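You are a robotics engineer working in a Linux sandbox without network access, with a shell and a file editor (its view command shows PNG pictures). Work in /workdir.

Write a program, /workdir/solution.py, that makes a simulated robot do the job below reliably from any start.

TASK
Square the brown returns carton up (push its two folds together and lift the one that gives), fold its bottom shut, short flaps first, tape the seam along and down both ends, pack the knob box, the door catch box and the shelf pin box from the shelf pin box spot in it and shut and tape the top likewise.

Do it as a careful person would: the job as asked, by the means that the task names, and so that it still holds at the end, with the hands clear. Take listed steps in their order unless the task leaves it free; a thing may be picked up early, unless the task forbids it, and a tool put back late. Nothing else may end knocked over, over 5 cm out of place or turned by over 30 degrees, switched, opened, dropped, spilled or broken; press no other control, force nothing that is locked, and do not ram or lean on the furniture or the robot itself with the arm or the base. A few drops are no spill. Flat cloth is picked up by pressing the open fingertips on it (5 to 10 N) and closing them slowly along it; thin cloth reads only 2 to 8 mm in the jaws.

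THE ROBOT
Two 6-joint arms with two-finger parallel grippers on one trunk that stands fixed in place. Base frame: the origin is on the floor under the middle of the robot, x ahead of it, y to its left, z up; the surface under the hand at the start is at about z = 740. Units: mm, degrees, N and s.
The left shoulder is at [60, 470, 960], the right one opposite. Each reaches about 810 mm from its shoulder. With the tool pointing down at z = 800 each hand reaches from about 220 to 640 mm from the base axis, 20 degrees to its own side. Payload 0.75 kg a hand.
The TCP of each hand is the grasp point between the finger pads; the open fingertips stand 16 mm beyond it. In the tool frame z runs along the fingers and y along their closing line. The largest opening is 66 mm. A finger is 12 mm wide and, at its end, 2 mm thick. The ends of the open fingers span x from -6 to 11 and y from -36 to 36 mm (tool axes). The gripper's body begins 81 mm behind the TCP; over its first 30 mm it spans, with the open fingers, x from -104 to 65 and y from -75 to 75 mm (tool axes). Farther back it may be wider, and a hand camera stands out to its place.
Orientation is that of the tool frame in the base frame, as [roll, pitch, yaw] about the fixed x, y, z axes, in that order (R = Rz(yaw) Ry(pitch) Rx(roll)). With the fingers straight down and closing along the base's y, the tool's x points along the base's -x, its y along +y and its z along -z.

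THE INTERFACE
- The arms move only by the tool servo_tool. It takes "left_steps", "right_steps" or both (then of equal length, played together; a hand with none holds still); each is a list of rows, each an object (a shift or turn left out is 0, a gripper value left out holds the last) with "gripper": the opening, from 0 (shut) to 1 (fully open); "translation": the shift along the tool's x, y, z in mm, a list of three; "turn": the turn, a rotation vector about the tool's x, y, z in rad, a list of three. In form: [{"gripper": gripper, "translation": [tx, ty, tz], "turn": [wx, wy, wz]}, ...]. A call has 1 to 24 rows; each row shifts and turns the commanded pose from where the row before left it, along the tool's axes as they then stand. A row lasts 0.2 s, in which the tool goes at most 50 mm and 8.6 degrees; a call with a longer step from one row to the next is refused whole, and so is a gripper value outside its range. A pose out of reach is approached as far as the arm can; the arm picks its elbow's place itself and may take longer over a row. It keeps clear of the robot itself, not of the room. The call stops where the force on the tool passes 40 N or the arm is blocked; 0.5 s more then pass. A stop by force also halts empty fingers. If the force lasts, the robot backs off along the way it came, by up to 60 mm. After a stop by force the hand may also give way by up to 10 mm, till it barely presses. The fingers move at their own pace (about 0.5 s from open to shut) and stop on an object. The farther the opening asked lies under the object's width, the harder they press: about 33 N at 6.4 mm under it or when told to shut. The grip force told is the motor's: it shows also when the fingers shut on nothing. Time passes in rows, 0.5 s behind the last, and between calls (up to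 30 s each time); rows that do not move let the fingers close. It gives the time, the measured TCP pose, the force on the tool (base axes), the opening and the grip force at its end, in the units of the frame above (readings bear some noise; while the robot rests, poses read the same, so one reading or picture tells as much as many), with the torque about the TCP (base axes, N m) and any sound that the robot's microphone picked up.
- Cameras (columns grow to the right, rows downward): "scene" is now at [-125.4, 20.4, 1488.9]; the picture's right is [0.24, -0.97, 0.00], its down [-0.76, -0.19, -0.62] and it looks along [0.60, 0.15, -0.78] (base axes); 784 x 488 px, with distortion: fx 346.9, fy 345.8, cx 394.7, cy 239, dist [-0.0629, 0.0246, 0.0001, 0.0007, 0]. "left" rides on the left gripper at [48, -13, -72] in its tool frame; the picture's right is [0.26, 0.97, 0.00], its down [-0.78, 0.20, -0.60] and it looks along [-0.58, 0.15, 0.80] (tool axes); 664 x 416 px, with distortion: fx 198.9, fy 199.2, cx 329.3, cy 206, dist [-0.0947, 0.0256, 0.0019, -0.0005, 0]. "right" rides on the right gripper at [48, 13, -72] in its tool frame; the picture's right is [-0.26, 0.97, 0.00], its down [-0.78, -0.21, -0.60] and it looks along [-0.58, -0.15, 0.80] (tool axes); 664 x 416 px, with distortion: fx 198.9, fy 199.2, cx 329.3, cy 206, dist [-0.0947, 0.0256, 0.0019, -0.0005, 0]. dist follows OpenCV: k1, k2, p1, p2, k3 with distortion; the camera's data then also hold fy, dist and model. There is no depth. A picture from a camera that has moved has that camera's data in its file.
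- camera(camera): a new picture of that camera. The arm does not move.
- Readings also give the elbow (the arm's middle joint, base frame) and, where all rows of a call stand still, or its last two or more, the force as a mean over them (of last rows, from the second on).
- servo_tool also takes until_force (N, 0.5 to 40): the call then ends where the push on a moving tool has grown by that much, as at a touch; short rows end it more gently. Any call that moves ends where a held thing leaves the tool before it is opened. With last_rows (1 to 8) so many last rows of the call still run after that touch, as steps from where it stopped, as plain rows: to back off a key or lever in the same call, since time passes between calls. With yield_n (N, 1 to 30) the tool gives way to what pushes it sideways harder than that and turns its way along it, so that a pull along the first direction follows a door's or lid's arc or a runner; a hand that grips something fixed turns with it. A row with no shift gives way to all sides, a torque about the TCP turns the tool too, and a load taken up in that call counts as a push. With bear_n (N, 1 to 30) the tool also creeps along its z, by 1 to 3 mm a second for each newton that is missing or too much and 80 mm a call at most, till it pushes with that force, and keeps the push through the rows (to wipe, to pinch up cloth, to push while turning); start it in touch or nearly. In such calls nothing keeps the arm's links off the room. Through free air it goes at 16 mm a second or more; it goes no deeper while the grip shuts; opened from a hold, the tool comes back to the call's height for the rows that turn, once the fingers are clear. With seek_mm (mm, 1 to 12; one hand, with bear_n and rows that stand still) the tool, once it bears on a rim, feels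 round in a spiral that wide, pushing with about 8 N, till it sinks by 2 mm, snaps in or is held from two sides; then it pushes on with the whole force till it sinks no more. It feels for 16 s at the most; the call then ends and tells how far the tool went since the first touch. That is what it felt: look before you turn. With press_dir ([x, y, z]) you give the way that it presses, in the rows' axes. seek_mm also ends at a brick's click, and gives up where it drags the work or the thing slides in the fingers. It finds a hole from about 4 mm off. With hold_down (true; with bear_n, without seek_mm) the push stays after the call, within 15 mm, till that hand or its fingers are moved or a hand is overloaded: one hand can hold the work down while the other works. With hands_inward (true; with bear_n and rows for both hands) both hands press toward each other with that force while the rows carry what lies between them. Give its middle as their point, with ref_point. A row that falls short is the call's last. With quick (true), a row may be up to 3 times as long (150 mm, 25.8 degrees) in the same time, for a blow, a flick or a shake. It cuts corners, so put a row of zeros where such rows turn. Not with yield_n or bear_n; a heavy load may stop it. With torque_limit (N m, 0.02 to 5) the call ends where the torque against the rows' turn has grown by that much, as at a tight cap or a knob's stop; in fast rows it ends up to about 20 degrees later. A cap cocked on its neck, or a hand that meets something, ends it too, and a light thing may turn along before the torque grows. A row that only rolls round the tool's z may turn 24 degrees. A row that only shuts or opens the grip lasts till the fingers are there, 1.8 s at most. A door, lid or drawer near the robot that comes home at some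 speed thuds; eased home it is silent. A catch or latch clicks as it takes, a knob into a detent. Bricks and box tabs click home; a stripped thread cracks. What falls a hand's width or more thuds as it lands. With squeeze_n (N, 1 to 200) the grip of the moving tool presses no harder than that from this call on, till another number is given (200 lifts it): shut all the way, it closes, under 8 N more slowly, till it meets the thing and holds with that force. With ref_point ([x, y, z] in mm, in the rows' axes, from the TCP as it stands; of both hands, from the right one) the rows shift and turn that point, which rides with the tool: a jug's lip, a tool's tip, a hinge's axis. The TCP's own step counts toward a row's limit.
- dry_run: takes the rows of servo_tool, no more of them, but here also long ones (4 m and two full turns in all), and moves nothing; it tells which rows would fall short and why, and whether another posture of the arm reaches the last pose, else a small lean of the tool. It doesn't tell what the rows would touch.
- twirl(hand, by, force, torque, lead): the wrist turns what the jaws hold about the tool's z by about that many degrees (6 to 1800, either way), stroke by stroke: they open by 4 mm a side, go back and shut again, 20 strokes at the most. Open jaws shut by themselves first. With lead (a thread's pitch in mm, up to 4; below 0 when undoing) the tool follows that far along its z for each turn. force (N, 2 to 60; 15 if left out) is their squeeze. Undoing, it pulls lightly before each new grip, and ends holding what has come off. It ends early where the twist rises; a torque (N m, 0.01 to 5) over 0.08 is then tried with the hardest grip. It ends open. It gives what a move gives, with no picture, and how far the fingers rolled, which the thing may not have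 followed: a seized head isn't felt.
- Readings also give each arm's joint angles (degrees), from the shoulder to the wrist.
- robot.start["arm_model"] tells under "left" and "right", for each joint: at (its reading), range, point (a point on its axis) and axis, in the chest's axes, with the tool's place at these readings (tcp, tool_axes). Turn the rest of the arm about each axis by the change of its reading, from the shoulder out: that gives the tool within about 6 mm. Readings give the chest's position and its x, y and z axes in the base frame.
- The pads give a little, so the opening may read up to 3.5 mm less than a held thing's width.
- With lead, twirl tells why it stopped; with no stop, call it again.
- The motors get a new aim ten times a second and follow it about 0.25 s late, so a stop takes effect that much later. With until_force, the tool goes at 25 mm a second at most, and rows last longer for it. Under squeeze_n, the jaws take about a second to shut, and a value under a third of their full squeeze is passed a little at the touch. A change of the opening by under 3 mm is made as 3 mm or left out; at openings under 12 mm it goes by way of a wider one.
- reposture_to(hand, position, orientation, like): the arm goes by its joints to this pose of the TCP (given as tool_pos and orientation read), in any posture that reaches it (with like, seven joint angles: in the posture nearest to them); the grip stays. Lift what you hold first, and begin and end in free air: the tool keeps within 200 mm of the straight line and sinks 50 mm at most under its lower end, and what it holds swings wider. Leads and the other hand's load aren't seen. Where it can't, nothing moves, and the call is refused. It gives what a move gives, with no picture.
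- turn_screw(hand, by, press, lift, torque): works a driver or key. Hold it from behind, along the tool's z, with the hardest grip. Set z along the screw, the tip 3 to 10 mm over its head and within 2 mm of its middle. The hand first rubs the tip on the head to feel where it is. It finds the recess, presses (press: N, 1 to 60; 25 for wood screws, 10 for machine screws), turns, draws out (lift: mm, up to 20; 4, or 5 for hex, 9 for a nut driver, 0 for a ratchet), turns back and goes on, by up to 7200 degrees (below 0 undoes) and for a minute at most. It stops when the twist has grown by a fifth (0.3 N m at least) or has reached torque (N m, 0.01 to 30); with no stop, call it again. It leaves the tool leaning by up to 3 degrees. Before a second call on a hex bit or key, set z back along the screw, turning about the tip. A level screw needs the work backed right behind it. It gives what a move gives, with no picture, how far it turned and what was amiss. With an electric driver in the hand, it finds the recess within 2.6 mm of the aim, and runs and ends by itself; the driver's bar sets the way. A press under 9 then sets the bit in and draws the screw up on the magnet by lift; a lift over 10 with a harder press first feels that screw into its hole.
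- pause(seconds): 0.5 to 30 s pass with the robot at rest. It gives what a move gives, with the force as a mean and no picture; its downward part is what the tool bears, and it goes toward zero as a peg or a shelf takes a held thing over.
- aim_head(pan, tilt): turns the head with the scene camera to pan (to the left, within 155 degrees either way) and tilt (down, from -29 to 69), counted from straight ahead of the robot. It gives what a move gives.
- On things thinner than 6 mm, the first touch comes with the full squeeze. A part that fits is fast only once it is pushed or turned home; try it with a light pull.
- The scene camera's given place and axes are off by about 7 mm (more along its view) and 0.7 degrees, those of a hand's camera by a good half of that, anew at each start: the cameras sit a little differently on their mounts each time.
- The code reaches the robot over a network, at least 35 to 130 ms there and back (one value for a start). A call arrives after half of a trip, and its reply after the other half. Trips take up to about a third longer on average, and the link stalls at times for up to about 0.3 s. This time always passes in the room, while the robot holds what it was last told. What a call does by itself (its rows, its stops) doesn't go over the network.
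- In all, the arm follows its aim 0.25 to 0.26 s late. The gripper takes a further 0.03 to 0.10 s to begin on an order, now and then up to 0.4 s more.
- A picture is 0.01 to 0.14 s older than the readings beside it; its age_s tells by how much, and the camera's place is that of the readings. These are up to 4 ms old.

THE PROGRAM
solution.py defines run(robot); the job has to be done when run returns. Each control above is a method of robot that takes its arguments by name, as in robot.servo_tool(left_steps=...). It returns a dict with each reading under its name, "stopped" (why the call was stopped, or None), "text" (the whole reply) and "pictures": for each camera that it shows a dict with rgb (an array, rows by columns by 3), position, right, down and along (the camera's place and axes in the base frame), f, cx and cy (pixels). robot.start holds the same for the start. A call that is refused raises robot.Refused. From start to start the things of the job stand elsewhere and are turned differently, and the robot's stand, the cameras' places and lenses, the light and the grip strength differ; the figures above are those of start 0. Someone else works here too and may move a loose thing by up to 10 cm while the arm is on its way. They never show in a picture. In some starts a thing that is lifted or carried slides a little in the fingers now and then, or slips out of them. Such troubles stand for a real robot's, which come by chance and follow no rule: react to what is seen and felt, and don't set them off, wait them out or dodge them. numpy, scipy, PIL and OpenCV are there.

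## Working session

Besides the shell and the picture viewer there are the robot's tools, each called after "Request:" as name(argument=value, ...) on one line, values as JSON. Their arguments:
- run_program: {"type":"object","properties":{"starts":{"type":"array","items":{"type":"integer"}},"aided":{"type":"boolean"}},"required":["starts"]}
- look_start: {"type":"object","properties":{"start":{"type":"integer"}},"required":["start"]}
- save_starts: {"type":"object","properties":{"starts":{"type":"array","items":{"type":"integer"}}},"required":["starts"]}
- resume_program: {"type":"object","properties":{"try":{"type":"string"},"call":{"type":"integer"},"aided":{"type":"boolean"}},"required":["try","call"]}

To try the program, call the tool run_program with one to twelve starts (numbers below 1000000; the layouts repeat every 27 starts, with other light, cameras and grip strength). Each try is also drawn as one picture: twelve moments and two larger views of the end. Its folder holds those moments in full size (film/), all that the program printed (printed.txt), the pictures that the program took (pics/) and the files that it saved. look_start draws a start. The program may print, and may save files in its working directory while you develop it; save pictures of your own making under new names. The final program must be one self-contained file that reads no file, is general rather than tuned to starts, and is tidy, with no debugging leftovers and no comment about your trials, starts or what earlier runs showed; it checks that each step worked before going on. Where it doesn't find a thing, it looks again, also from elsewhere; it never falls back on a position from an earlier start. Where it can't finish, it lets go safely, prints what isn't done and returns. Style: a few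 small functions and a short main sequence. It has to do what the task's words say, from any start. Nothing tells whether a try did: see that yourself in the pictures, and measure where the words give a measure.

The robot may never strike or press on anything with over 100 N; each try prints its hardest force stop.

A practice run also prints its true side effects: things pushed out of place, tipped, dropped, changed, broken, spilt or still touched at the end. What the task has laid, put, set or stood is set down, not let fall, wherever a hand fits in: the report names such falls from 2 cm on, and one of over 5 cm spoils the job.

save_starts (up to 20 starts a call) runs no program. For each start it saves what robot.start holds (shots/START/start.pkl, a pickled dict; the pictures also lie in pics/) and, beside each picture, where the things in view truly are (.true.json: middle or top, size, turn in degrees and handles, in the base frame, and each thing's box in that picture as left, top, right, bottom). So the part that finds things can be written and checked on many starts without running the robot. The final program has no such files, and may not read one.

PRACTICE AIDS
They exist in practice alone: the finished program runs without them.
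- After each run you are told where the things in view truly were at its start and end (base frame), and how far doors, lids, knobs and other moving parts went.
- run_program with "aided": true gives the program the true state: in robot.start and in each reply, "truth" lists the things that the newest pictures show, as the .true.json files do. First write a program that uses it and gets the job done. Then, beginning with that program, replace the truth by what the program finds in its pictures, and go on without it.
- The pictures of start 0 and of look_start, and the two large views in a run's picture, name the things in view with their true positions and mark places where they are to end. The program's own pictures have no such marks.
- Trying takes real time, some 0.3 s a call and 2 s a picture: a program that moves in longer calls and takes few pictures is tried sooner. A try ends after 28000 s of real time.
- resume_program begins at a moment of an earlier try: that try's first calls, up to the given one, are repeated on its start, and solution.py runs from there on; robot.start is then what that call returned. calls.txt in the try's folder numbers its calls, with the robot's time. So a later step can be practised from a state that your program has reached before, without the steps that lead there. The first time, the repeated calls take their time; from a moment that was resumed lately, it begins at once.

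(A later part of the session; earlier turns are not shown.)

```bash
cd /workdir/src; cat g_steps.py
```

```text
def leaning(toward, degrees):
    """Axes of a tool that points down with its body leaning toward a direction (or away, below 0)."""
    return axes(-Z, np.cross(Z, toward)) @ rot(Y, degrees)


def reaching(hand, point):
    """A tool pose for touching a point from above, leaning as far as the arm's reach needs."""
    away = (point - shoulder(hand)) * (1, 1, 0)
    return tip(point, leaning(away, -np.interp(np.linalg.norm(away), (480, 680), (10, 45))))


def outward(hand, degrees):
    """Axes of a tool that leans to its own side, with its bulkier side down."""
    return leaning(side(hand) * Y, degrees)


def by_hand(stages):
    return {hand: [stage[hand] for stage in stages] for hand in stages[0]}


def come_down(rig, goals, height, grip, check=confirm_carton):
    """Swing the hands over their goals, see that the thing is still there, and lower them."""
    rig.hover(goals, height, grip)
    check(rig)
    rig.go(goals, speed=110)


def drag(rig, spots, place, goal, force, check=confirm_carton):
    """Press the shut fingers on spots of a thing (in its own frame) and slide it to the goal."""
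    def touches(at):
        return {hand: reaching(hand, apply(at, spot)) for hand, spot in spots.items()}

    height = TABLE + 90 + max(spot[2] for spot in spots.values())
    come_down(rig, {hand: shifted(T, 12 * Z) for hand, T in touches(place).items()}, height, 0, check)
    rig.go(touches(place), speed=30)
    rig.stay(*spots, push=dict.fromkeys(spots, -force * Z))
    rig.go(by_hand([touches(between(place, goal, share)) for share in np.linspace(0, 1, 7)[1:]]), speed=90, settle=2)
    rig.rest(*spots, height=height)


def box_grasp(name, place):
    """The left hand's pose for holding a box by its long sides, leaning a little toward the shoulder."""
    away = X * np.sign(place[:3, 0] @ (place[:3, 3] - shoulder("left")))
    return place @ tip((BOXES[name][2] - 18) * Z, leaning(away, -12))


def pick_box(rig, name, place):
    rig.hover({"left": box_grasp(name, place)}, 850, grip=1)
    rig.go({"left": shifted(box_grasp(name, place), 50 * Z)}, speed=110, settle=1)
    place = confirm_box(rig, name, place)
    grasp = box_grasp(name, place)
    rig.go({"left": [shifted(grasp, 35 * Z), grasp]}, speed=60)
    rig.stay("left", grip=0, squeeze_n=14, settle=4)
    if not BOXES[name][2] - 5 < rig.width("left") < BOXES[name][1] + 7:
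        rig.stay("left", grip=1)
        raise Trouble(f"the {name} is not in the hand")
    rig.put_down["left"] = lambda: set_box(rig, name, place)
    rig.nudge({"left": 48 * Z}, speed=80)


def set_box(rig, name, goal, height=815):
    """Carry the held box at this height, set it down on the goal and lift the fingers clear of it."""
    release = box_grasp(name, goal)
    rig.go({"left": [raised(rig.arms["left"].wanted, height), raised(release, height)]}, speed=130, settle=2)
    rig.go({"left": shifted(release, 15 * Z)}, speed=90)
    rig.go({"left": release}, speed=30)
    del rig.put_down["left"]
    rig.stay("left", grip=min(rig.width("left") + 7, 66) / 66)
    rig.nudge({"left": -35 * release[:3, 2]}, speed=60)


def clear_table(rig):
    """Line the boxes up at the table's left end, to make room for the carton."""
    for _ in range(6):
        places = {name: find_box(rig, name) for name in BOXES}
        astray = [name for name in BOXES if not is_parked(places[name])]
        if not astray:
            return
        name = min(astray, key=lambda name: np.linalg.norm(places[name][:3, 3] - shoulder("left")))
        place = places.pop(name)
        far = (place[:3, 3] - shoulder("left")) * (1, 1, 0)
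        if np.linalg.norm(far) > 550:
            drag(rig, {"left": (0, 0, BOXES[name][2])}, place, shifted(place, 500 * unit(far) - far), 4,
                 lambda rig: confirm_box(rig, name, place))
        else:
            pick_box(rig, name, place)
            set_box(rig, name, max(SLOTS, key=lambda slot: min(gap(slot, other)[0] for other in places.values())))
            rig.rest("left", height=850)


def is_parked(place):
    return min(gap(place, slot)[0] for slot in SLOTS) < 20


def folds(sleeve, angle, spread=0, rise=0):
    """Tool poses at the sleeve's two folds when it is opened by this angle; the right jaws straddle theirs."""
    c, s = np.cos(np.radians(angle)), np.sin(np.radians(angle))
    left = vec(120 + spread, 0, 4.5 + max(spread - 5, 0) / 2)
    right = vec(-120 - (170 + spread) * c, 0, 4 + rise + (170 + spread) * s)
    return {"left": tip(apply(sleeve, left), rot(X, 15 * max(c, 0) - 45) @ DOWN, -2),
            "right": tip(apply(sleeve, right), rot(X, 25) @ DOWN, -12)}


def squeeze(force, slope=0):
    return {hand: side(hand) * force * vec(0, -1, slope) for hand in HANDS}


def start_folds(rig, sleeve, rise):
    """Push the flat sleeve's folds together till one gives; if none does, lay it down again."""
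    rig.stay(*HANDS, push=squeeze(7))
    rig.go(folds(sleeve, 12, 0, rise), speed=40, push=squeeze(8, 0.07))
    for force in (13, 19, 25):
        rig.stay(*HANDS, push=squeeze(force, 0.08))
        if has_buckled(rig, sleeve):
            return True
    rig.go(folds(sleeve, 2, 0, rise), speed=40, push=squeeze(6))
    rig.go(folds(sleeve, 2, 14, 8), speed=40, push=squeeze(0))
    rig.rest(*HANDS, height=850)
    return False


def open_sleeve(rig, sleeve, angle):
    """Keep pushing the two folds together and lift the right one till the walls stand upright."""
    for stage, force in ((20, 10), (30, 6), (45, 4), (60, 4), (75, 3), (90, 3)):
        if stage > angle:
            c, s = np.cos(np.radians(stage)), np.sin(np.radians(stage))
            moved = sleeve @ pose(((sleeve[1, 3] - TURNING_PLACE[1, 3]) * (c / np.cos(np.radians(angle)) - 1), 0, 0))
            rig.go(folds(moved, stage), speed=60, push=squeeze(force, 170 * s / (240 + 170 * c)))
    return moved


def fetch_sleeve(rig):
    """Slide the flat sleeve to where both hands reach its folds; tell its place and by how much it is opened."""
    for _ in range(5):
        sleeve, angle = find_sleeve(rig)
        if angle > 12 or is_near(sleeve, SQUARING_PLACE, 25, 5):
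            return sleeve, min(angle, 85) if angle > 8 else 2
        drag(rig, {"left": (95, 40, 6), "right": (-230, 0, 13)}, sleeve, SQUARING_PLACE, 6)
    raise Trouble("the carton does not stay where it is put")


def break_in_folds(rig, sleeve):
    """Lean the sleeve well past square for a while, so that it stays square when it springs back."""
    def lead(angle, press, spread=0):
        c, s = np.cos(np.radians(angle)), np.sin(np.radians(angle))
        rig.go({"right": folds(sleeve, angle, spread)["right"]}, speed=40,
               push={"right": press * vec(0, c, -s) + (press > 0) * vec(0, s, c)})

    lead(90, 10)
    rig.nudge({"left": vec(0, 25, 20)})
    rig.nudge({"left": vec(0, 150, 120)})
    for angle, press in ((100, 10), (110, 8), (120, 6), (130, 4), (139, 3)):
        lead(angle, press)
    rig.call("pause", seconds=3)
    for angle in (125, 115, 105, 95, 85):
        lead(angle, 0, 0 if angle > 110 else 8)
    lead(75, 0, 45)
    rig.rest(*HANDS, height=1000)


def square_up(rig):
    """A flat sleeve gives only to a push right on its creases, so the fingertip is tried at several heights."""
    for rise in (1, -1.5, 3.5, -3.5):
        sleeve, angle = fetch_sleeve(rig)
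        come_down(rig, folds(sleeve, angle, 14, 8), 830 + 170 * np.sin(np.radians(angle)), {"left": 0, "right": 24 / 66})
        rig.go(by_hand([folds(sleeve, angle, spread, rise - angle // 8) for spread in (5, -1)]), speed=30)
        if angle > 8 or start_folds(rig, sleeve, rise):
            break_in_folds(rig, open_sleeve(rig, sleeve, angle))
            return


def turn_over(rig, middle, goal, rolls):
    """Clamp the carton squarely by its end walls, roll it and set it down."""
    def clamp(at, roll, spread=0):
        R = at[:3, :3] @ rot(X, roll)
        tilts = {hand: rot(at[:3, 1], -side(hand) * np.interp(at[2, 3], (812, 915), (7, 0))) for hand in HANDS}
        return {hand: tip(apply(at, (side(hand) * (124 + spread), 0, 0)), tilts[hand] @ R @ leaning(side(hand) * X, 90))
                for hand in HANDS}

    come_down(rig, clamp(middle, rolls[0], 20), 960, grip=0.45)
    rig.go(clamp(middle, rolls[0]), speed=40)
    rig.stay(*HANDS, push=squeeze(14))
    way = [clamp(raised(between(middle, goal, share), 915), np.interp(share, (0, 1), rolls))
           for share in np.linspace(0, 1, 7)]
    rig.go(by_hand(way + [clamp(shifted(goal, 12 * Z), rolls[1])]), speed=80)
    rig.go(clamp(goal, rolls[1]), speed=30)
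    rig.nudge({hand: 16 * side(hand) * Y for hand in HANDS}, speed=40)
    rig.rest(*HANDS, height=990)


def stand_up(rig):
    sleeve, angle = find_sleeve(rig)
    turn_over(rig, sleeve @ pose((-85 * np.cos(np.radians(angle)), 0, 87)), shifted(TURNING_PLACE, 136 * Z), (-90, 0))


def tow(rig, place, rim, bend, goal):
    """Pinch the near long flap, which is bent in by so many degrees, and pull the carton to the goal."""
    pinch = tip((-30, 87, rim) + 58 * rot(X, bend) @ Z, rot(X, min(bend, 5)) @ leaning(X, -18))
    above = pinch @ pose((0, 0, -45))
    come_down(rig, {"right": place @ above}, TABLE + rim + 130, grip=0.8)
    rig.go({"right": place @ pinch}, speed=60)
    rig.stay("right", grip=0, squeeze_n=200, settle=4)
    rig.go({"right": [between(place, goal, share) @ pinch for share in np.linspace(0, 1, 7)[1:]]}, speed=80, spin=20)
    rig.stay("right", grip=0.8)
    rig.go({"right": goal @ above})
    rig.rest("right", height=TABLE + rim + 130)


def slide(rig, rim, goal, slack=1, shut=False):
    """Bring the standing carton to the goal and tell where exactly it stands."""
    for _ in range(4):
        place, flaps = find_carton(rig, rim, shut)
        if is_near(place, goal, 11 * slack, 4 * slack):
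            return place
        if flaps[0] > 35:
            drag(rig, {"left": (85, 45, rim + 4), "right": (-85, -45, rim + 4)}, place, goal, 5)
        else:
            tow(rig, place, rim, flaps[0], goal)
    raise Trouble("the carton does not stay where it is put")


def bend_flaps(rig, place, rim, ways_out, tools, angle, radius, press):
    """Bend two opposite flaps in (or out, below 0) and hold them there, so that they spring back only part way.

    Tell which hands were kept from getting down that far.
    """
    def touches(a, clearance=4):
        c, s = np.cos(np.radians(a)), np.sin(np.radians(a))
        off = np.sign(angle) * clearance
        return {hand: tip(apply(place, out + unit(out) * (off * c - radius * s) + (rim + radius * c + off * s) * Z),
                          tools[hand]) for hand, out in ways_out.items()}

    come_down(rig, touches(0, 60 if angle > 0 else 25), 975, grip=0)
    rig.go(by_hand([touches(a) for a in np.linspace(0, angle, 10)]), speed=22)
    rig.stay(*tools, push={hand: press * (touches(angle, 0)[hand] - touches(angle, 1)[hand])[:3, 3] for hand in tools})
    rig.call("pause", seconds=10)
    kept_up = [hand for hand in tools if rig.at(hand)[2, 3] > rig.arms[hand].wanted[2, 3] + 12]
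    rig.go(by_hand([touches(a) for a in np.linspace(angle, angle / 3, 5)]), speed=60,
           push=dict.fromkeys(tools, np.zeros(3)))
    rig.rest(*tools, height=TABLE + rim + 125)
    return kept_up


def splay_flaps(rig):
    """Bend the long top flaps a little outward, so that the hand finds its way between them."""
    bend_flaps(rig, slide(rig, TOP_UP, TURNING_PLACE), TOP_UP, {hand: -87 * side(hand) * Y for hand in HANDS},
               {hand: outward(hand, 35) for hand in HANDS}, -68, 60, 0)


def fold_short_flaps(rig, rim):
    """The hands only just fit between the long flaps; one that lands on a flap's edge tries again a little aside."""
    ways_out, tools = {hand: 122 * side(hand) * X for hand in HANDS}, {hand: outward(hand, 10) for hand in HANDS}
    for aside in (10, -10, 0):
        kept_up = bend_flaps(rig, slide(rig, rim, TURNING_PLACE), rim - 4, ways_out, tools, 154, 40, 5)
        if not kept_up:
            return
        for hand in kept_up:
            ways_out[hand][1] = aside
    raise Trouble("a short flap does not go down")


def fold_long_flaps(rig, rim):
    place = slide(rig, rim, TAPING_PLACE)
    tools = {"left": place[:3, :3] @ leaning(1.1 * X - Y, 40), "right": place[:3, :3] @ leaning(-Y, -35)}
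    bend_flaps(rig, place, rim, {hand: -87 * side(hand) * Y for hand in HANDS}, tools, 90, 58, 6)


def gun_roll(degrees):
    """The right hand's pose on the gun at the lifting place, when the gun is tipped over the edge of its roll."""
    edge = pose((36, 62, -26))
    return LIFTING_PLACE @ edge @ pose(axes=rot(X, -degrees)) @ inv(edge) @ GUN_GRASP


def twist(grasp, least):
    """The right wrist's angle in a grasp from above, counted on from the least."""
    x, y, _ = (grasp[:3, 3] - shoulder("right")) @ grasp[:3, :3]
    return (np.degrees(np.arctan2(y, -x)) - least) % 360 + least


def grip_gun(rig, place, grasp, least_twist):
    """Grip the gun's handle, a little askew where the wrist would be at its limit."""
    def hand_at(where):
        angle = twist(where @ grasp, least_twist)
        return where @ grasp @ pose(axes=rot(Z, np.clip(angle, -170, 170) - angle))

    rig.hover({"right": hand_at(place)}, 870, grip=1)
    goal = hand_at(confirm_gun(rig, place))
    rig.go({"right": [shifted(goal, 60 * Z), goal]}, speed=70)
    rig.stay("right", grip=0, squeeze_n=200, settle=4)
    if abs(rig.width("right") - 22) > 5:
        raise Trouble("the tape gun is not in the hand")


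def lay_gun_right(rig, place):
    """Lift the gun by the end of its handle till it hangs, turn it, and lay it down with its roll up."""
    up = place[2, 2] * Z
    grip_gun(rig, place, tip(vec(-130, -17, 0) - 11 * up, axes(-up, Y)), -180)
    way = [LAYING_PLACE @ tip(vec(150, -17, 17) + rot(Y, -a) @ Z * 280, leaning(X, (a - 90) / 2)) for a in range(0, 91, 10)]
    hanging = posture("right", LAYING_PLACE @ tip(vec(80, -17, 325), DOWN))
    rig.go({"right": np.append(hanging[:5], rig.arms["right"].q[5])}, speed=90, squeeze_n=18)
    rig.go({"right": [hanging, shifted(way[0], 25 * Z)]})
    rig.go({"right": way}, speed=80)
    rig.stay("right", grip=1)
    rig.rest("right", height=900)


def fetch_gun(rig):
    """Tell where the tape gun lies ready to be taken; one that has fallen is drawn near and laid right first."""
    for _ in range(5):
        place = find_gun(rig)
        far = (apply(place, (-100, -17, 0)) - shoulder("right")) * (1, 1, 0)
        if np.linalg.norm(far) > 545:
            drag(rig, {"right": (25, 0, 27 * place[2, 2])}, place, pose((420, -490, place[2, 3]), place[:3, :3]), 8,
                 lambda rig: confirm_gun(rig, place))
        elif place[2, 2] < 0 or twist(place @ GUN_GRASP, 60) > 215:
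            lay_gun_right(rig, place)
        else:
            return place
    raise Trouble("the tape gun does not come to lie right")


def take_gun(rig, place):
    """Slide the gun round and tip it up on the table, so that it does not twist in the jaws once it is lifted.

    On the way the wrist passes through straight, which the servo rows cannot do.
    """
    grip_gun(rig, place, GUN_GRASP, 0)
    rig.gun_home = rig.arms["right"].wanted if rig.gun_home is None else rig.gun_home
    rig.go({"right": [gun_roll(a) for a in (0, 12, 24)]}, speed=80, spin=20)
    rig.anchor("right", posture("right", gun_roll(48), 1))
    rig.put_down["right"] = lambda: put_gun(rig)
    rig.go({"right": gun_roll(60)}, spin=20, push={"right": 2.5 * Z})
    rig.go({"right": shifted(gun_roll(60), 70 * Z)}, speed=100)


def put_gun(rig):
    way = [q for q in GUN_WAY_BACK if q[0] < rig.arms["right"].q[0]]
    rig.go({"right": way + [posture("right", shifted(gun_roll(60), 70 * Z), 1)]}, speed=180, push={"right": 2.5 * Z})
    rig.go({"right": shifted(gun_roll(60), 5 * Z)}, speed=80)
    rig.go({"right": gun_roll(48)}, spin=15, push={"right": np.zeros(3)})
    del rig.put_down["right"]
    rig.anchor("right", posture("right", gun_roll(24)))
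    rig.go({"right": [gun_roll(12), gun_roll(0)]}, spin=20)
    slide_gun_home(rig)


def slide_gun_home(rig):
    rig.go({"right": rig.gun_home}, speed=80, spin=20, settle=2)
    rig.gun_home = None
    rig.stay("right", grip=1)
    rig.rest("right", height=900)


def tidy_gun(rig):
    """Bring a gun that has slipped out of the fingers back to where it was taken from."""
    if rig.gun_home is not None:
        grip_gun(rig, fetch_gun(rig), GUN_GRASP, 0)
        slide_gun_home(rig)


def tape_seam(rig, rim):
    """Hold the long flaps shut and run the gun's roller up one end, along the seam and down the other end."""
    def gun(along, height, pitch):
        R = rot(Y, pitch) @ rot(X, -90)
        return top @ pose(vec(along, 0, height) - R @ ROLLER, R) @ grasp

    def roll(along, height, pitch, forward, up, speed=40):
        rig.go({"right": gun(along, height, pitch)}, speed=speed, push={"right": forward * top[:3, 0] + up * Z})

    top = slide(rig, rim, TAPING_PLACE, 1.5) @ pose((0, 0, rim + 2))
    gun_place = fetch_gun(rig)
    straddle = top @ tip(vec(40, 0, 5), leaning(-X, -35))
    come_down(rig, {"left": shifted(straddle, 60 * Z)}, straddle[2, 3] + 100, grip=1)
    rig.go({"left": straddle}, speed=40)
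    rig.stay("left", push={"left": -14 * Z})
    take_gun(rig, gun_place)
    rig.carton = rig.carton._replace(bends=(0, 90, 90, 90, 90))
    top, grasp = confirm_carton(rig) @ pose((0, 0, rim + 2)), GUN_GRASP
    rig.go({"right": posture("right", gun(-170, 40, 55), 1)}, speed=180)
    grasp = gun_in_hand(rig)
    rig.arms["right"].bearing = apply(inv(grasp), ROLLER)
    roll(-160, 20, 50, 0, 2, 90)
    roll(-152, -41, 30, 0, 2, 60)
    roll(-136, -41, 30, 11, 2)
    roll(-136, 8, 21, 11, 3.5, 25)
    roll(-148, 10, 25, 0, 2)
    roll(-146, 38, 55, 0, 2)
    grasp = gun_in_hand(rig)
    roll(-106, 32, 100, 0, 2.5)
    roll(-106, 13, 100, 0, -7)
    roll(-106, 28, 100, 0, 2.5)
    roll(-95, 24, 100, 0, 2.5)
    roll(-95, 13, 100, 0, -7)
    roll(-70, 13, 100, 1.5, -7)
    side_hold = top @ tip(vec(25, -68, 5), leaning(Y - 0.45 * X, -42))
    rig.nudge({"left": 25 * top[:3, 0] + 50 * Z}, grip=0)
    rig.go({"left": [shifted(side_hold, 40 * top[:3, 0] + 45 * Z), shifted(side_hold, 35 * Z)]})
    rig.go({"left": side_hold}, speed=50)
    rig.stay("left", push={"left": -16 * Z})
    roll(114, 13, 102, 1.5, -7)
    rig.stay("left", push={"left": 4 * top[:3, 0] - 16 * Z})
    roll(124, 13, 106, 1.5, -3)
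    roll(132, 24, 118, 0, 2.5)
    roll(148, 15, 140, 0, 2)
    grasp = gun_in_hand(rig)
    roll(150, 2, 164, 0, 2)
    roll(139, 4, 164, -11, 2)
    roll(139, -34, 154, -11, 0, 25)
    roll(152, -38, 140, 0, 2)
    roll(230, -32, 120, 0, 2.5)
    roll(200, 260 - rim, 125, 0, 2.5, 100)
    rig.arms["right"].bearing = FINGERTIPS
    rig.nudge({"left": 50 * Z})
    rig.nudge({"left": vec(0, 300, 60)})
    rig.rest("left")
    put_gun(rig)


def turn_top_up(rig):
    roll, middle = find_turned_carton(rig)
    if roll == 0:
        middle = shifted(slide(rig, BOTTOM_UP, TURNING_PLACE, 1.7, shut=True), TURNED_HEIGHTS[0] * Z)
    if roll != -180:
        turn_over(rig, middle, shifted(TURNING_PLACE, (TURNED_HEIGHTS[-180] + 2) * Z),
                  (roll, -180) if roll > -180 else (-180, -90))


def pack(rig, name):
    place = slide(rig, TOP_UP, TURNING_PLACE, slack=1.7)
    box = find_box(rig, name)
    pick_box(rig, name, box)
    rig.nudge({"left": min(285 - box[1, 3], 0) * Y}, speed=110)  # away from the table's edge
    confirm_carton(rig)
    set_box(rig, name, place @ PACKING[name], 970)
    rig.packed.append(name)
    rig.rest("left", height=970)
```

```bash
cd /workdir/src; cat h_main.py; cat b_motion.py
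```

```text
def is_surveyed(rig):
    return rig.agreement > 0.3


def is_clear(rig):
    return all(is_parked(find_box(rig, name)) for name in BOXES)


def is_square(rig):
    return find_sleeve(rig)[1] > 80


def is_standing(rig):
    pic = rig.look()
    return fit_carton(pic, BOTTOM_UP).score > fit_sleeve(pic).score


def short_flaps_are_in(rig, rim):
    """They are partly hidden then, so ask whether the picture is explained about as well with them folded."""
    pic = rig.look()
    free = fit_carton(pic, rim)
    bends = [(76, 100) if n in (2, 4) else (bend, bend) for n, bend in enumerate(free.bends)]
    return fit(pic, free.shape, free.place, (3, 3, 0, 0, 0, 1), bends).score > free.score - 55


def long_flaps_are_in(rig, rim):
    return min(find_carton(rig, rim)[1][::2]) > 35


def is_taped(rig, rim):
    """Whether tape runs along the whole seam and down the near end and, as the right hand sees it, the far end."""
    place = find_carton(rig, rim, shut=True)[0]
    seam, end = [(along, rim + 2) for along in range(-110, 111, 20)], vec(*((124, rim - down) for down in (12, 26, 40)))
    return (tape_tint(rig.look(), place, [*seam, *end]).min() > 0.11
            and tape_tint(rig.look_from("right", BEYOND_CARTON), place, end * (-1, 1)).min() > 0.25)


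def is_top_up(rig):
    return find_turned_carton(rig)[0] == -180


def is_splayed(rig):
    return max(find_carton(rig, TOP_UP)[1][::2]) < -12


def is_packed(rig, name):
    """Whether the left hand's camera sees the box in the carton."""
    place = rig.carton.place
    pic = rig.look_from("left", OVER_CARTON)
    spot = colour_spot(pic, HUES[name], place[:2, 3] - (60, 80), place[:2, 3] + (60, 80), TABLE + 55)
    found = fit(pic, box_shape(BOXES[name]), pose(spot - 28 * Z), (60, 60, 22, 0, 0, 105), BOX_WAYS, 8000)
    return found.support > 0.7 if name in rig.packed else found.support > 1.2 and has_box_colour(pic, name, found.place)


def is_tidy(rig):
    return rig.gun_home is None


STEPS = [
    ("measure the arms and cameras", survey, is_surveyed),
    ("make room on the table", clear_table, is_clear),
    ("square the carton up", square_up, is_square),
    ("stand it bottom up", stand_up, is_standing),
    ("fold the short bottom flaps", fold_short_flaps, short_flaps_are_in, BOTTOM_UP),
    ("fold the long bottom flaps", fold_long_flaps, long_flaps_are_in, BOTTOM_UP),
    ("tape the bottom", tape_seam, is_taped, BOTTOM_UP),
    ("turn it top up", turn_top_up, is_top_up),
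    ("spread the long top flaps", splay_flaps, is_splayed),
    *((f"pack the {name}", pack, is_packed, name) for name in BOXES),
    ("fold the short top flaps", fold_short_flaps, short_flaps_are_in, TOP_UP),
    ("fold the long top flaps", fold_long_flaps, long_flaps_are_in, TOP_UP),
    ("tape the top", tape_seam, is_taped, TOP_UP),
    ("put the tape gun back", tidy_gun, is_tidy),
]


def withdraw(rig, hand):
    """Put down what the hand carries, or let go of what it pinches, and bring it to rest."""
    arm = rig.arms[hand]
    arm.restart(rig.call("pause", seconds=2))
    if hand in rig.put_down and rig.holds(hand):
        rig.nudge({hand: np.clip(1090 - arm.wanted[2, 3], 0, 220 if hand == "left" else 120) * Z}, speed=80)
        rig.anchor(hand, arm.q)
        rig.put_down[hand]()
    rig.put_down.pop(hand, None)
    if rig.width(hand) > 1.5 and rig.reply[hand + "_gripper_force"] > 5:
        rig.stay(hand, grip=min(rig.width(hand) / 66 + 0.55, 1))
    with suppress(Trouble):
        while rig.at(hand)[2, 3] < 1035:
            rig.nudge({hand: 45 * Z})
    if arm.q[4] > 0:
        with suppress(Trouble):
            rig.rest(hand)
    rig.anchor(hand, REST[hand])


def recover(rig, hand):
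    for _ in range(3):
        with suppress(Trouble):
            withdraw(rig, hand)
            return True
    return False


def attempt(rig, what, step, check, *arguments):
    """Carry a step out, several times if need be, and tell whether it has worked."""
    for _ in range(5):
        try:
            step(rig, *arguments)
        except Trouble as trouble:
            print(f"{what}: {trouble}")
            if not all([recover(rig, hand) for hand in HANDS]):
                return False
        with suppress(Trouble):
            if check(rig, *arguments):
                return True
    return False


def run(robot):
    rig = Rig(robot)
    for number, step in enumerate(STEPS):
        if not attempt(rig, *step):
            print("Not done:", "; ".join(what for what, *_ in STEPS[number:]))
            return
    print("The carton is packed and taped.")


class Trouble(Exception):
    """Something did not go as planned; the step may be tried again."""


def within_reach(hand, T):
    """T, leaned about the fingertips by a few degrees where the arm would otherwise be stretched straight."""
    wrist = apply(T, -199.7 * Z) - shoulder(hand)
    axis = np.cross(T[:3, 2], unit(wrist))
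    lean = np.clip(np.degrees((np.linalg.norm(wrist) - 590) / 216 / np.linalg.norm(axis)), 0, 12)
    return tip(apply(T, (2, 0, 16)), rot(axis, lean) @ T[:3, :3])


def nearest_posture(hand, T, q, margin=1):
    options = [p for p in postures(hand, T) if room(p) > margin and np.abs(p - q).max() < 100]
    if not options:
        raise Trouble(f"the {hand} hand cannot reach {T[:3, 3].round()}")
    return min(options, key=lambda p: np.abs(p - q).sum())


def posture(hand, T, bend=0):
    """The joint angles for T with the wrist bent the usual way (0) or the other (1)."""
    options = postures(hand, within_reach(hand, T))
    return nearest_posture(hand, within_reach(hand, T), options[bend] if options else 0)


class Arm:
    """Turns wanted joint angles into aims for the servo, allowing for the joints' offsets, sag, play and give."""

    def __init__(self, hand, reply):
        self.hand, self.offsets = hand, np.zeros(6)
        self.restart(reply)

    def restart(self, reply):
        self.q, self.lag = read_joints(reply, self.hand) + self.offsets, np.zeros(6)
        self.bearing = FINGERTIPS  # the point of the tool that pushes
        self.steer(self.q, np.zeros(3))

    def steer(self, q, push):
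        T, points, dirs = chain(self.hand, q)
        give = GIVE * np.einsum("ij,ij->i", dirs, np.cross(apply(T, self.bearing) - points, push)) / 1000
        self.lag = np.clip(self.lag + (q - self.q) / 0.25, -1, 1)
        self.aim = chain(self.hand, q - self.offsets + PLAY * self.lag - SAG * levers(self.hand, q) + give)[0]
        self.q, self.wanted, self.push = q, T, push
        return self.aim


def leg(hand, q, goal, count):
    """Joint angles on the way to a goal: in a straight line to a pose, joint by joint to joint angles."""
    if np.ndim(goal) == 1:
        return list(np.linspace(q, goal, count + 1)[1:])
    start, way = chain(hand, q)[0], [q]
    for share in np.linspace(0, 1, count + 1)[1:]:
        way.append(nearest_posture(hand, within_reach(hand, between(start, goal, share)), way[-1]))
    return way[1:]


def rows_needed(hand, q, goal, speed, spin):
    poses = [chain(hand, p)[0] for p in np.linspace(q, goal, 9)] if np.ndim(goal) == 1 else [chain(hand, q)[0], goal]
    steps = np.array([gap(a, b) for a, b in zip(poses, poses[1:])])
    return int(len(steps) * (steps / (0.2 * speed, 0.2 * spin)).max()) + 1


def servo_rows(aims):
    """Rows that lead the hands together through their lists of aims, none of them too long."""
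    rows = {hand: [] for hand in aims}
    for pairs in zip(*(zip(way, way[1:]) for way in aims.values())):
        shares = np.linspace(0, 1, 2 + int(max(np.divide(gap(*pair), (49, 8.5)).max() for pair in pairs)))
        for hand, pair in zip(aims, pairs):
            for a, b in zip(shares, shares[1:]):
                step = inv(between(*pair, a)) @ between(*pair, b)
                rows[hand].append({"translation": step[:3, 3].tolist(), "turn": rotvec(step[:3, :3]).tolist()})
    return rows


class Rig:
    """The robot, with what has been measured about its arms and cameras."""

    def __init__(self, robot):
        self.robot, self.reply = robot, robot.start
        self.arms = {hand: Arm(hand, robot.start) for hand in HANDS}
        self.mounts = {hand: inv(read_pose(robot.start, hand)) @ told_pose(robot.start["pictures"][hand])
                       for hand in HANDS}
        self.camera_errors = {camera: np.eye(4) for camera in CAMERAS}
        self.agreement = 0  # the share of the survey's rays that meet
        self.carton = None  # its latest sighting
        self.put_down = {}  # for each hand that carries something, how to be rid of it
        self.gun_home = None  # where the hand took the tape gun, while that is away from there
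        self.packed = []  # the boxes that have been let go in the carton

    def call(self, name, **arguments):
        try:
            reply = getattr(self.robot, name)(**arguments)
        except self.robot.Refused as refusal:
            raise Trouble(f"{name} was refused: {refusal}") from refusal
        if "left_tool_pos" in reply:
            self.reply = reply
        if reply["stopped"]:
            raise Trouble(reply["stopped"])
        return reply

    def at(self, hand):
        return chain(hand, read_joints(self.reply, hand) + self.arms[hand].offsets)[0]

    def width(self, hand):
        return self.reply[hand + "_grip_width"]

    def holds(self, hand):
        return 15 < self.width(hand) < 63

    def look(self, camera="scene"):
        pic = dict(self.call("camera", camera=camera)["pictures"][camera], camera=camera)
        pic["told"] = told_pose(pic)
        if camera in HANDS:
            pic["mount"] = self.mounts[camera]
            pic["joints"] = nearest_posture(camera, pic["told"] @ inv(pic["mount"]), self.arms[camera].q, -10)
        pic["pose"] = true_pose(pic, self.arms[camera].offsets if camera in HANDS else 0, self.camera_errors[camera])
        return pic

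    def look_from(self, hand, q):
        """Take a picture with a hand's camera at these joint angles, and come back to rest."""
        self.go({hand: q}, speed=215, spin=36, grip=1, settle=1)
        pic = self.look(hand)
        self.rest(hand)
        return pic

    def go(self, goals, speed=150, spin=30, grip=None, push=None, settle=0, **options):
        """Lead each hand through its goal or list of goals, while its push changes evenly to the one given."""
        goals = {hand: goal if isinstance(goal, list) else [goal] for hand, goal in goals.items()}
        ways = {hand: [self.arms[hand].q] for hand in goals}
        for stage in zip(*goals.values()):
            count = max(rows_needed(hand, ways[hand][-1], goal, speed, spin) for hand, goal in zip(goals, stage))
            for hand, goal in zip(goals, stage):
                ways[hand] += leg(hand, ways[hand][-1], goal, count)
        aims = {}
        for hand, way in ways.items():
            arm = self.arms[hand]
            pushes = np.linspace(arm.push, (push or {}).get(hand, arm.push), len(way))
            aims[hand] = [arm.steer(q, force) for q, force in zip(way, pushes)] + settle * [arm.aim]
        rows = servo_rows(aims)
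        for hand in rows if grip is not None else ():
            rows[hand][0]["gripper"] = grip[hand] if isinstance(grip, dict) else grip
        self.play(rows, options)
        for hand in goals:
            if not is_near(self.at(hand), self.arms[hand].wanted, 75, 20):
                raise Trouble(f"the {hand} hand has not followed")
            if hand in self.put_down and not self.holds(hand):
                raise Trouble(f"the {hand} hand has lost what it held")

    def play(self, rows, options):
        for first in range(0, max(map(len, rows.values())), 24):
            steps = {hand + "_steps": some[first:first + 24] for hand, some in rows.items()}
            self.call("servo_tool", **steps, **options)

    def nudge(self, shifts, **how):
        """Shift the hands from where they are wanted now, and stop pushing."""
        self.go({hand: shifted(self.arms[hand].wanted, shift) for hand, shift in shifts.items()},
                push=dict.fromkeys(shifts, np.zeros(3)), **how)

    def stay(self, *hands, **how):
        """Change the grip or the push without moving."""
        self.go({hand: self.arms[hand].q for hand in hands}, **{"settle": 2, **how})

    def anchor(self, hand, q):
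        """Send the arm to these joint angles outright, since servo rows only tell it by how much its aim changes."""
        aim = self.arms[hand].steer(q, self.arms[hand].push)
        self.call("reposture_to", hand=hand, position=aim[:3, 3].tolist(), like=np.insert(q, 2, 0).tolist(),
                  orientation=Rotation.from_matrix(aim[:3, :3]).as_euler("xyz", degrees=True).tolist())

    def hover(self, goals, height, grip=None):
        """Swing the hands to this height over their goals."""
        self.go({hand: posture(hand, raised(T, height)) for hand, T in goals.items()}, speed=215, spin=36, grip=grip,
                settle=1)

    def rest(self, *hands, height=0):
        """Lift the hands to this height and swing them out of the head camera's view."""
        self.go({hand: [raised(self.arms[hand].wanted, height), REST[hand]] for hand in hands}, speed=215, spin=36,
                push=dict.fromkeys(hands, np.zeros(3)))
        for hand in hands:
            if not is_near(self.at(hand), self.arms[hand].wanted, 11, 3):
                self.anchor(hand, REST[hand])
```

```bash
cd /workdir/src; { cat [a-h]_*.py y_dev.py x_gun.py; echo; echo "FILM={'lay_gun_right':8}; LIMIT=2"; echo -e "_run=run\ndef run(robot):\n    globals()['START']=robot.start; _run(robot)"; } > ../solution.py; tail -30 ../solution.py | head -40; cat y_dev.py; ls /workdir; ls /workdir/tries 2>/dev/null | tail -5
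```

```text
    f=_fit(pic,shape,guess,slack,bends,tries)
    say('   fit',caller(),f.place[:3,3].round().astype(int),'%.1f'%np.degrees(np.arctan2(f.place[1,0],f.place[0,0])),f.bends.round().astype(int),'d%.0f/%.0f'%gap(guess,f.place),'s%.0f q%.2f'%f[3:])
    pic['dev'].setdefault('fits',[]).append((guess,slack,bends,tries,f[1:])); return f
def tape_tint(*a):
    r=_tint(*a); say('   tint',(100*r).astype(int)); return r
def print(*a): say('PRINT',*a)


def spoil(rig,goal,flip):
    place=find_gun(rig); up=place[2,2]*Z
    grip_gun(rig, place, tip(vec(-130, -17, 0) - 11 * up, axes(-up, -Y if flip else Y)), -180)
    way = [goal @ tip(vec(150, -17, 17) + rot(Y, -a) @ Z * 280, leaning(X, (a - 90) / 2)) for a in range(0, 91, 10)]
    hanging = posture("right", goal @ tip(vec(80, -17, 325), DOWN))
    rig.go({"right": np.append(hanging[:5], rig.arms["right"].q[5])}, speed=90, squeeze_n=18)
    rig.go({"right": [hanging, shifted(way[0], 25 * Z)]})
    rig.go({"right": way}, speed=80)
    rig.stay("right", grip=1)
    rig.rest("right", height=900)
def cycle(rig):
    take_gun(rig,fetch_gun(rig)); rig.look(); gun_in_hand(rig); rig.go({'right':GUN_WAY_BACK[-1]},speed=180); home=rig.gun_home; put_gun(rig); rig.look(); rig.gun_home=home
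def yes(rig,*a): return True
def PLAN():
    k=int(abs(START['right_tool_pos'][0])*10)%3
    A=[(placed(450,-500,80),1),(placed(470,-480,160),1),(placed(440,-480,-60),1)][k]; B=[(placed(470,-480,160),0),(placed(440,-480,-70),0),(placed(440,-520,0),1)][k]
    return [('survey',*STEPS[0]),('cycle','c',cycle,yes),('spoil','s',spoil,yes,*A),('cycle2','c',cycle,yes),('spoil2','s',spoil,yes,*B),('tidy',*STEPS[-1])]

FILM={'lay_gun_right':8}; LIMIT=2
_run=run
def run(robot):
    globals()['START']=robot.start; _run(robot)


import pickle, glob, sys, traceback, time
np.set_printoptions(precision=1, suppress=True, linewidth=220)
def say(*a):
    with open('dev.txt','a') as f: f.write(' '.join(map(str,a))+'\n')
def load(h,q):
    T,P,A=chain(h,q); m=.79*.75*(P[2]-P[0])+.74*(.38*P[2]+.62*P[4]-P[0])+.96*(P[4]+125*T[:3,2]-P[0])
    return 9.81e-3*A[1]@np.cross(m,-Z)
def caller():
    n=[f.name for f in traceback.extract_stack() if f.name not in('call','play','go','look','caller','_truth','fit','locate','search','<lambda>','<listcomp>','<genexpr>','<dictcomp>')]
    return '.'.join(n[-2:])
class DevRig(Rig):
    n=0
    def begin(s):
        s.truth={}; s.pics=[]; s.log=[]; s.note(s.robot.start)
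    def note(s,r):
        s.fresh={t['name'].replace('brown returns ','').replace('carton ',''):t for t in r.get('truth') or []}; s.truth.update(s.fresh)
    def call(s,name,**k):
        s.n+=1; r=super().call(name,**k); s.note(r)
        s.log.append((s.n,name,k,{a:b for a,b in r.items() if a not in('pictures','truth','text')}))
        for h in HANDS:
            if h+'_steps' in k or k.get('hand')==h:
                T=s.at(h); W=s.arms[h].wanted; q=read_joints(r,h); e=T[:3,3]-W[:3,3]
                if len(k.get(h+'_steps',()))==24 and np.abs(e).max()>15 and not r['stopped']: continue
                say(f"#{s.n} t{r['t']:.0f} {caller()} {h[0]} p{T[:3,3].round().astype(int)} e{e.round().astype(int)} a{gap(T,W)[1]:.0f} F{np.round(r.get(h+'_mean force',r[h+'_wrist_force'])).astype(int)} g{r[h+'_grip_width']} q{q.round().astype(int)} L{load(h,q):.1f}".replace('  ',' ').replace('  ',' ').replace('[ ','['))
        known=('stops so far','stopped','text','t','truth','pictures','taken')
        ex={a:b for a,b in r.items() if not a.startswith(('left_','right_','chest','head pan','left joints allow','right joints allow','stopped')) and a not in known}
        if r['stopped'] or ex: say('    !!',s.n,(r['stopped'] or '')[:150],str(ex)[:200])
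        return r
    def look(s,camera='scene'):
        p=super().look(camera); name=f'p{s.n:03d}_{s.step}_{camera}.png'; cv2.imwrite(name,p['rgb'][:,:,::-1])
        s.pics.append(dict({k:v for k,v in p.items() if k!='rgb'},file=name,n=s.n,truth=s.fresh,why=caller(),step=s.step,hands={h:s.at(h) for h in HANDS},qs={h:read_joints(s.reply,h)+s.arms[h].offsets for h in HANDS}))
        p['dev']=s.pics[-1]
        if camera=='scene' and s.fresh: s.state()
        if 'roll' in caller() and 'red tape gun' in s.fresh and 'true_roller' in globals(): say('      roller',*true_roller(s.truth))
        return p
    def play(s,rows,options):
        n=FILM.get(caller().split('.')[-1])
        if not n: return super().play(rows,options)
        for i in range(0,max(map(len,rows.values())),n):
            super().play({h:r[i:i+n] for h,r in rows.items()},options)
            for c in FILM.get('cams',('scene',)): s.look(c)
    def state(s):
        f=s.fresh; out=[]
        for k in ('carton','red tape gun',*BOXES):
            if k in f: t=f[k]; out.append(f"{k[:3]}{np.array(t.get('centre',t.get('top'))).astype(int).tolist()}{t.get('yaw',0):.0f}/{t.get('tilt','')}".replace(' ',''))
        if 'left wall' in f: out.append(f"th{f['left wall']['now']:.0f}")
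        out+=[''.join(w[0] for w in k.split()[:2])+f"={t['now']:.0f}" for k,t in sorted(f.items(),key=lambda a:a[0].split()[::-1]) if 'flap' in k]
        line=' '.join(o for o in out if o not in getattr(s,'last',''))
        if line: say('   T',s.n,line)
        s.last=out
def run(robot):
    if RESUME:
        rig=DevRig.__new__(DevRig); d=pickle.load(open(glob.glob(f'/workdir/runs/{RESUME[0]}*')[0]+f'/ck_{RESUME[1]}.pkl','rb'))
        arms=d.pop('arms'); rig.__dict__.update(d); rig.robot=robot; rig.arms={h:Arm.__new__(Arm) for h in HANDS}; rig.pics=[]; rig.log=[]; rig.carton=None
        for h in HANDS: rig.arms[h].__dict__.update(arms[h])
    else:
        rig=DevRig(robot); rig.begin()
    steps=PLAN(); names=[s[0] for s in steps]
    try:
        for name,f,*a in steps[names.index(RESUME[1]) if RESUME else 0:]:
            rig.step=name; say(f'== {name} at call {rig.n} cpu {time.process_time():.0f}')
            pickle.dump(dict({k:v for k,v in rig.__dict__.items() if k not in('robot','pics','log','carton')},arms={h:a_.__dict__ for h,a_ in rig.arms.items()}),open(f'ck_{name}.pkl','wb'))
            if name==STOP: break
            DO(rig,f,*a)
        rig.step='end'; rig.look(); say('== finished',rig.n)
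    except Exception:
        say('EXC',repr(sys.exc_info()[1]),[(x.name,x.lineno) for x in traceback.extract_tb(sys.exc_info()[2])]); rig.step='exc'; rig.look()
    pickle.dump(rig.log,open('log.pkl','wb')); pickle.dump(rig.pics,open('pics.pkl','wb'))
RESUME=STOP=None; FILM={}
class Abort(Exception): pass
LIMIT=2
def DO(rig,what,step,check,*a):
    n=[0]
    def st(*a):
        n[0]+=1
        if n[0]>LIMIT: raise Abort(what)
        try: step(*a)
        except Trouble as e: say('TROUBLE',rig.n,str(e)[:200],[x.name for x in traceback.extract_tb(e.__traceback__)][1:]); raise
    def ck(*a):
        try: r=check(*a)
        except Trouble as e: say('TROUBLE in check',e); r=False
        say('CHECK',rig.step,r); return r or check.__name__ in LAX
    if not attempt(rig,what,st,ck,*a): raise Abort(what)
LAX=()
NAMES='survey clear square stand short1 long1 tape1 flip splay pack1 pack2 pack3 short2 long2 tape2 tidy'.split()
def PLAN(): return [(n,*s) for n,s in zip(NAMES,STEPS)]
_fit,_tint=fit,tape_tint
def fit(pic,shape,guess,slack,bends=(),tries=1500):
    f=_fit(pic,shape,guess,slack,bends,tries)
    say('   fit',caller(),f.place[:3,3].round().astype(int),'%.1f'%np.degrees(np.arctan2(f.place[1,0],f.place[0,0])),f.bends.round().astype(int),'d%.0f/%.0f'%gap(guess,f.place),'s%.0f q%.2f'%f[3:])
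    pic['dev'].setdefault('fits',[]).append((guess,slack,bends,tries,f[1:])); return f
def tape_tint(*a):
    r=_tint(*a); say('   tint',(100*r).astype(int)); return r
def print(*a): say('PRINT',*a)
__pycache__
dev
pics
runs
shots
solution.py
src
start0
```

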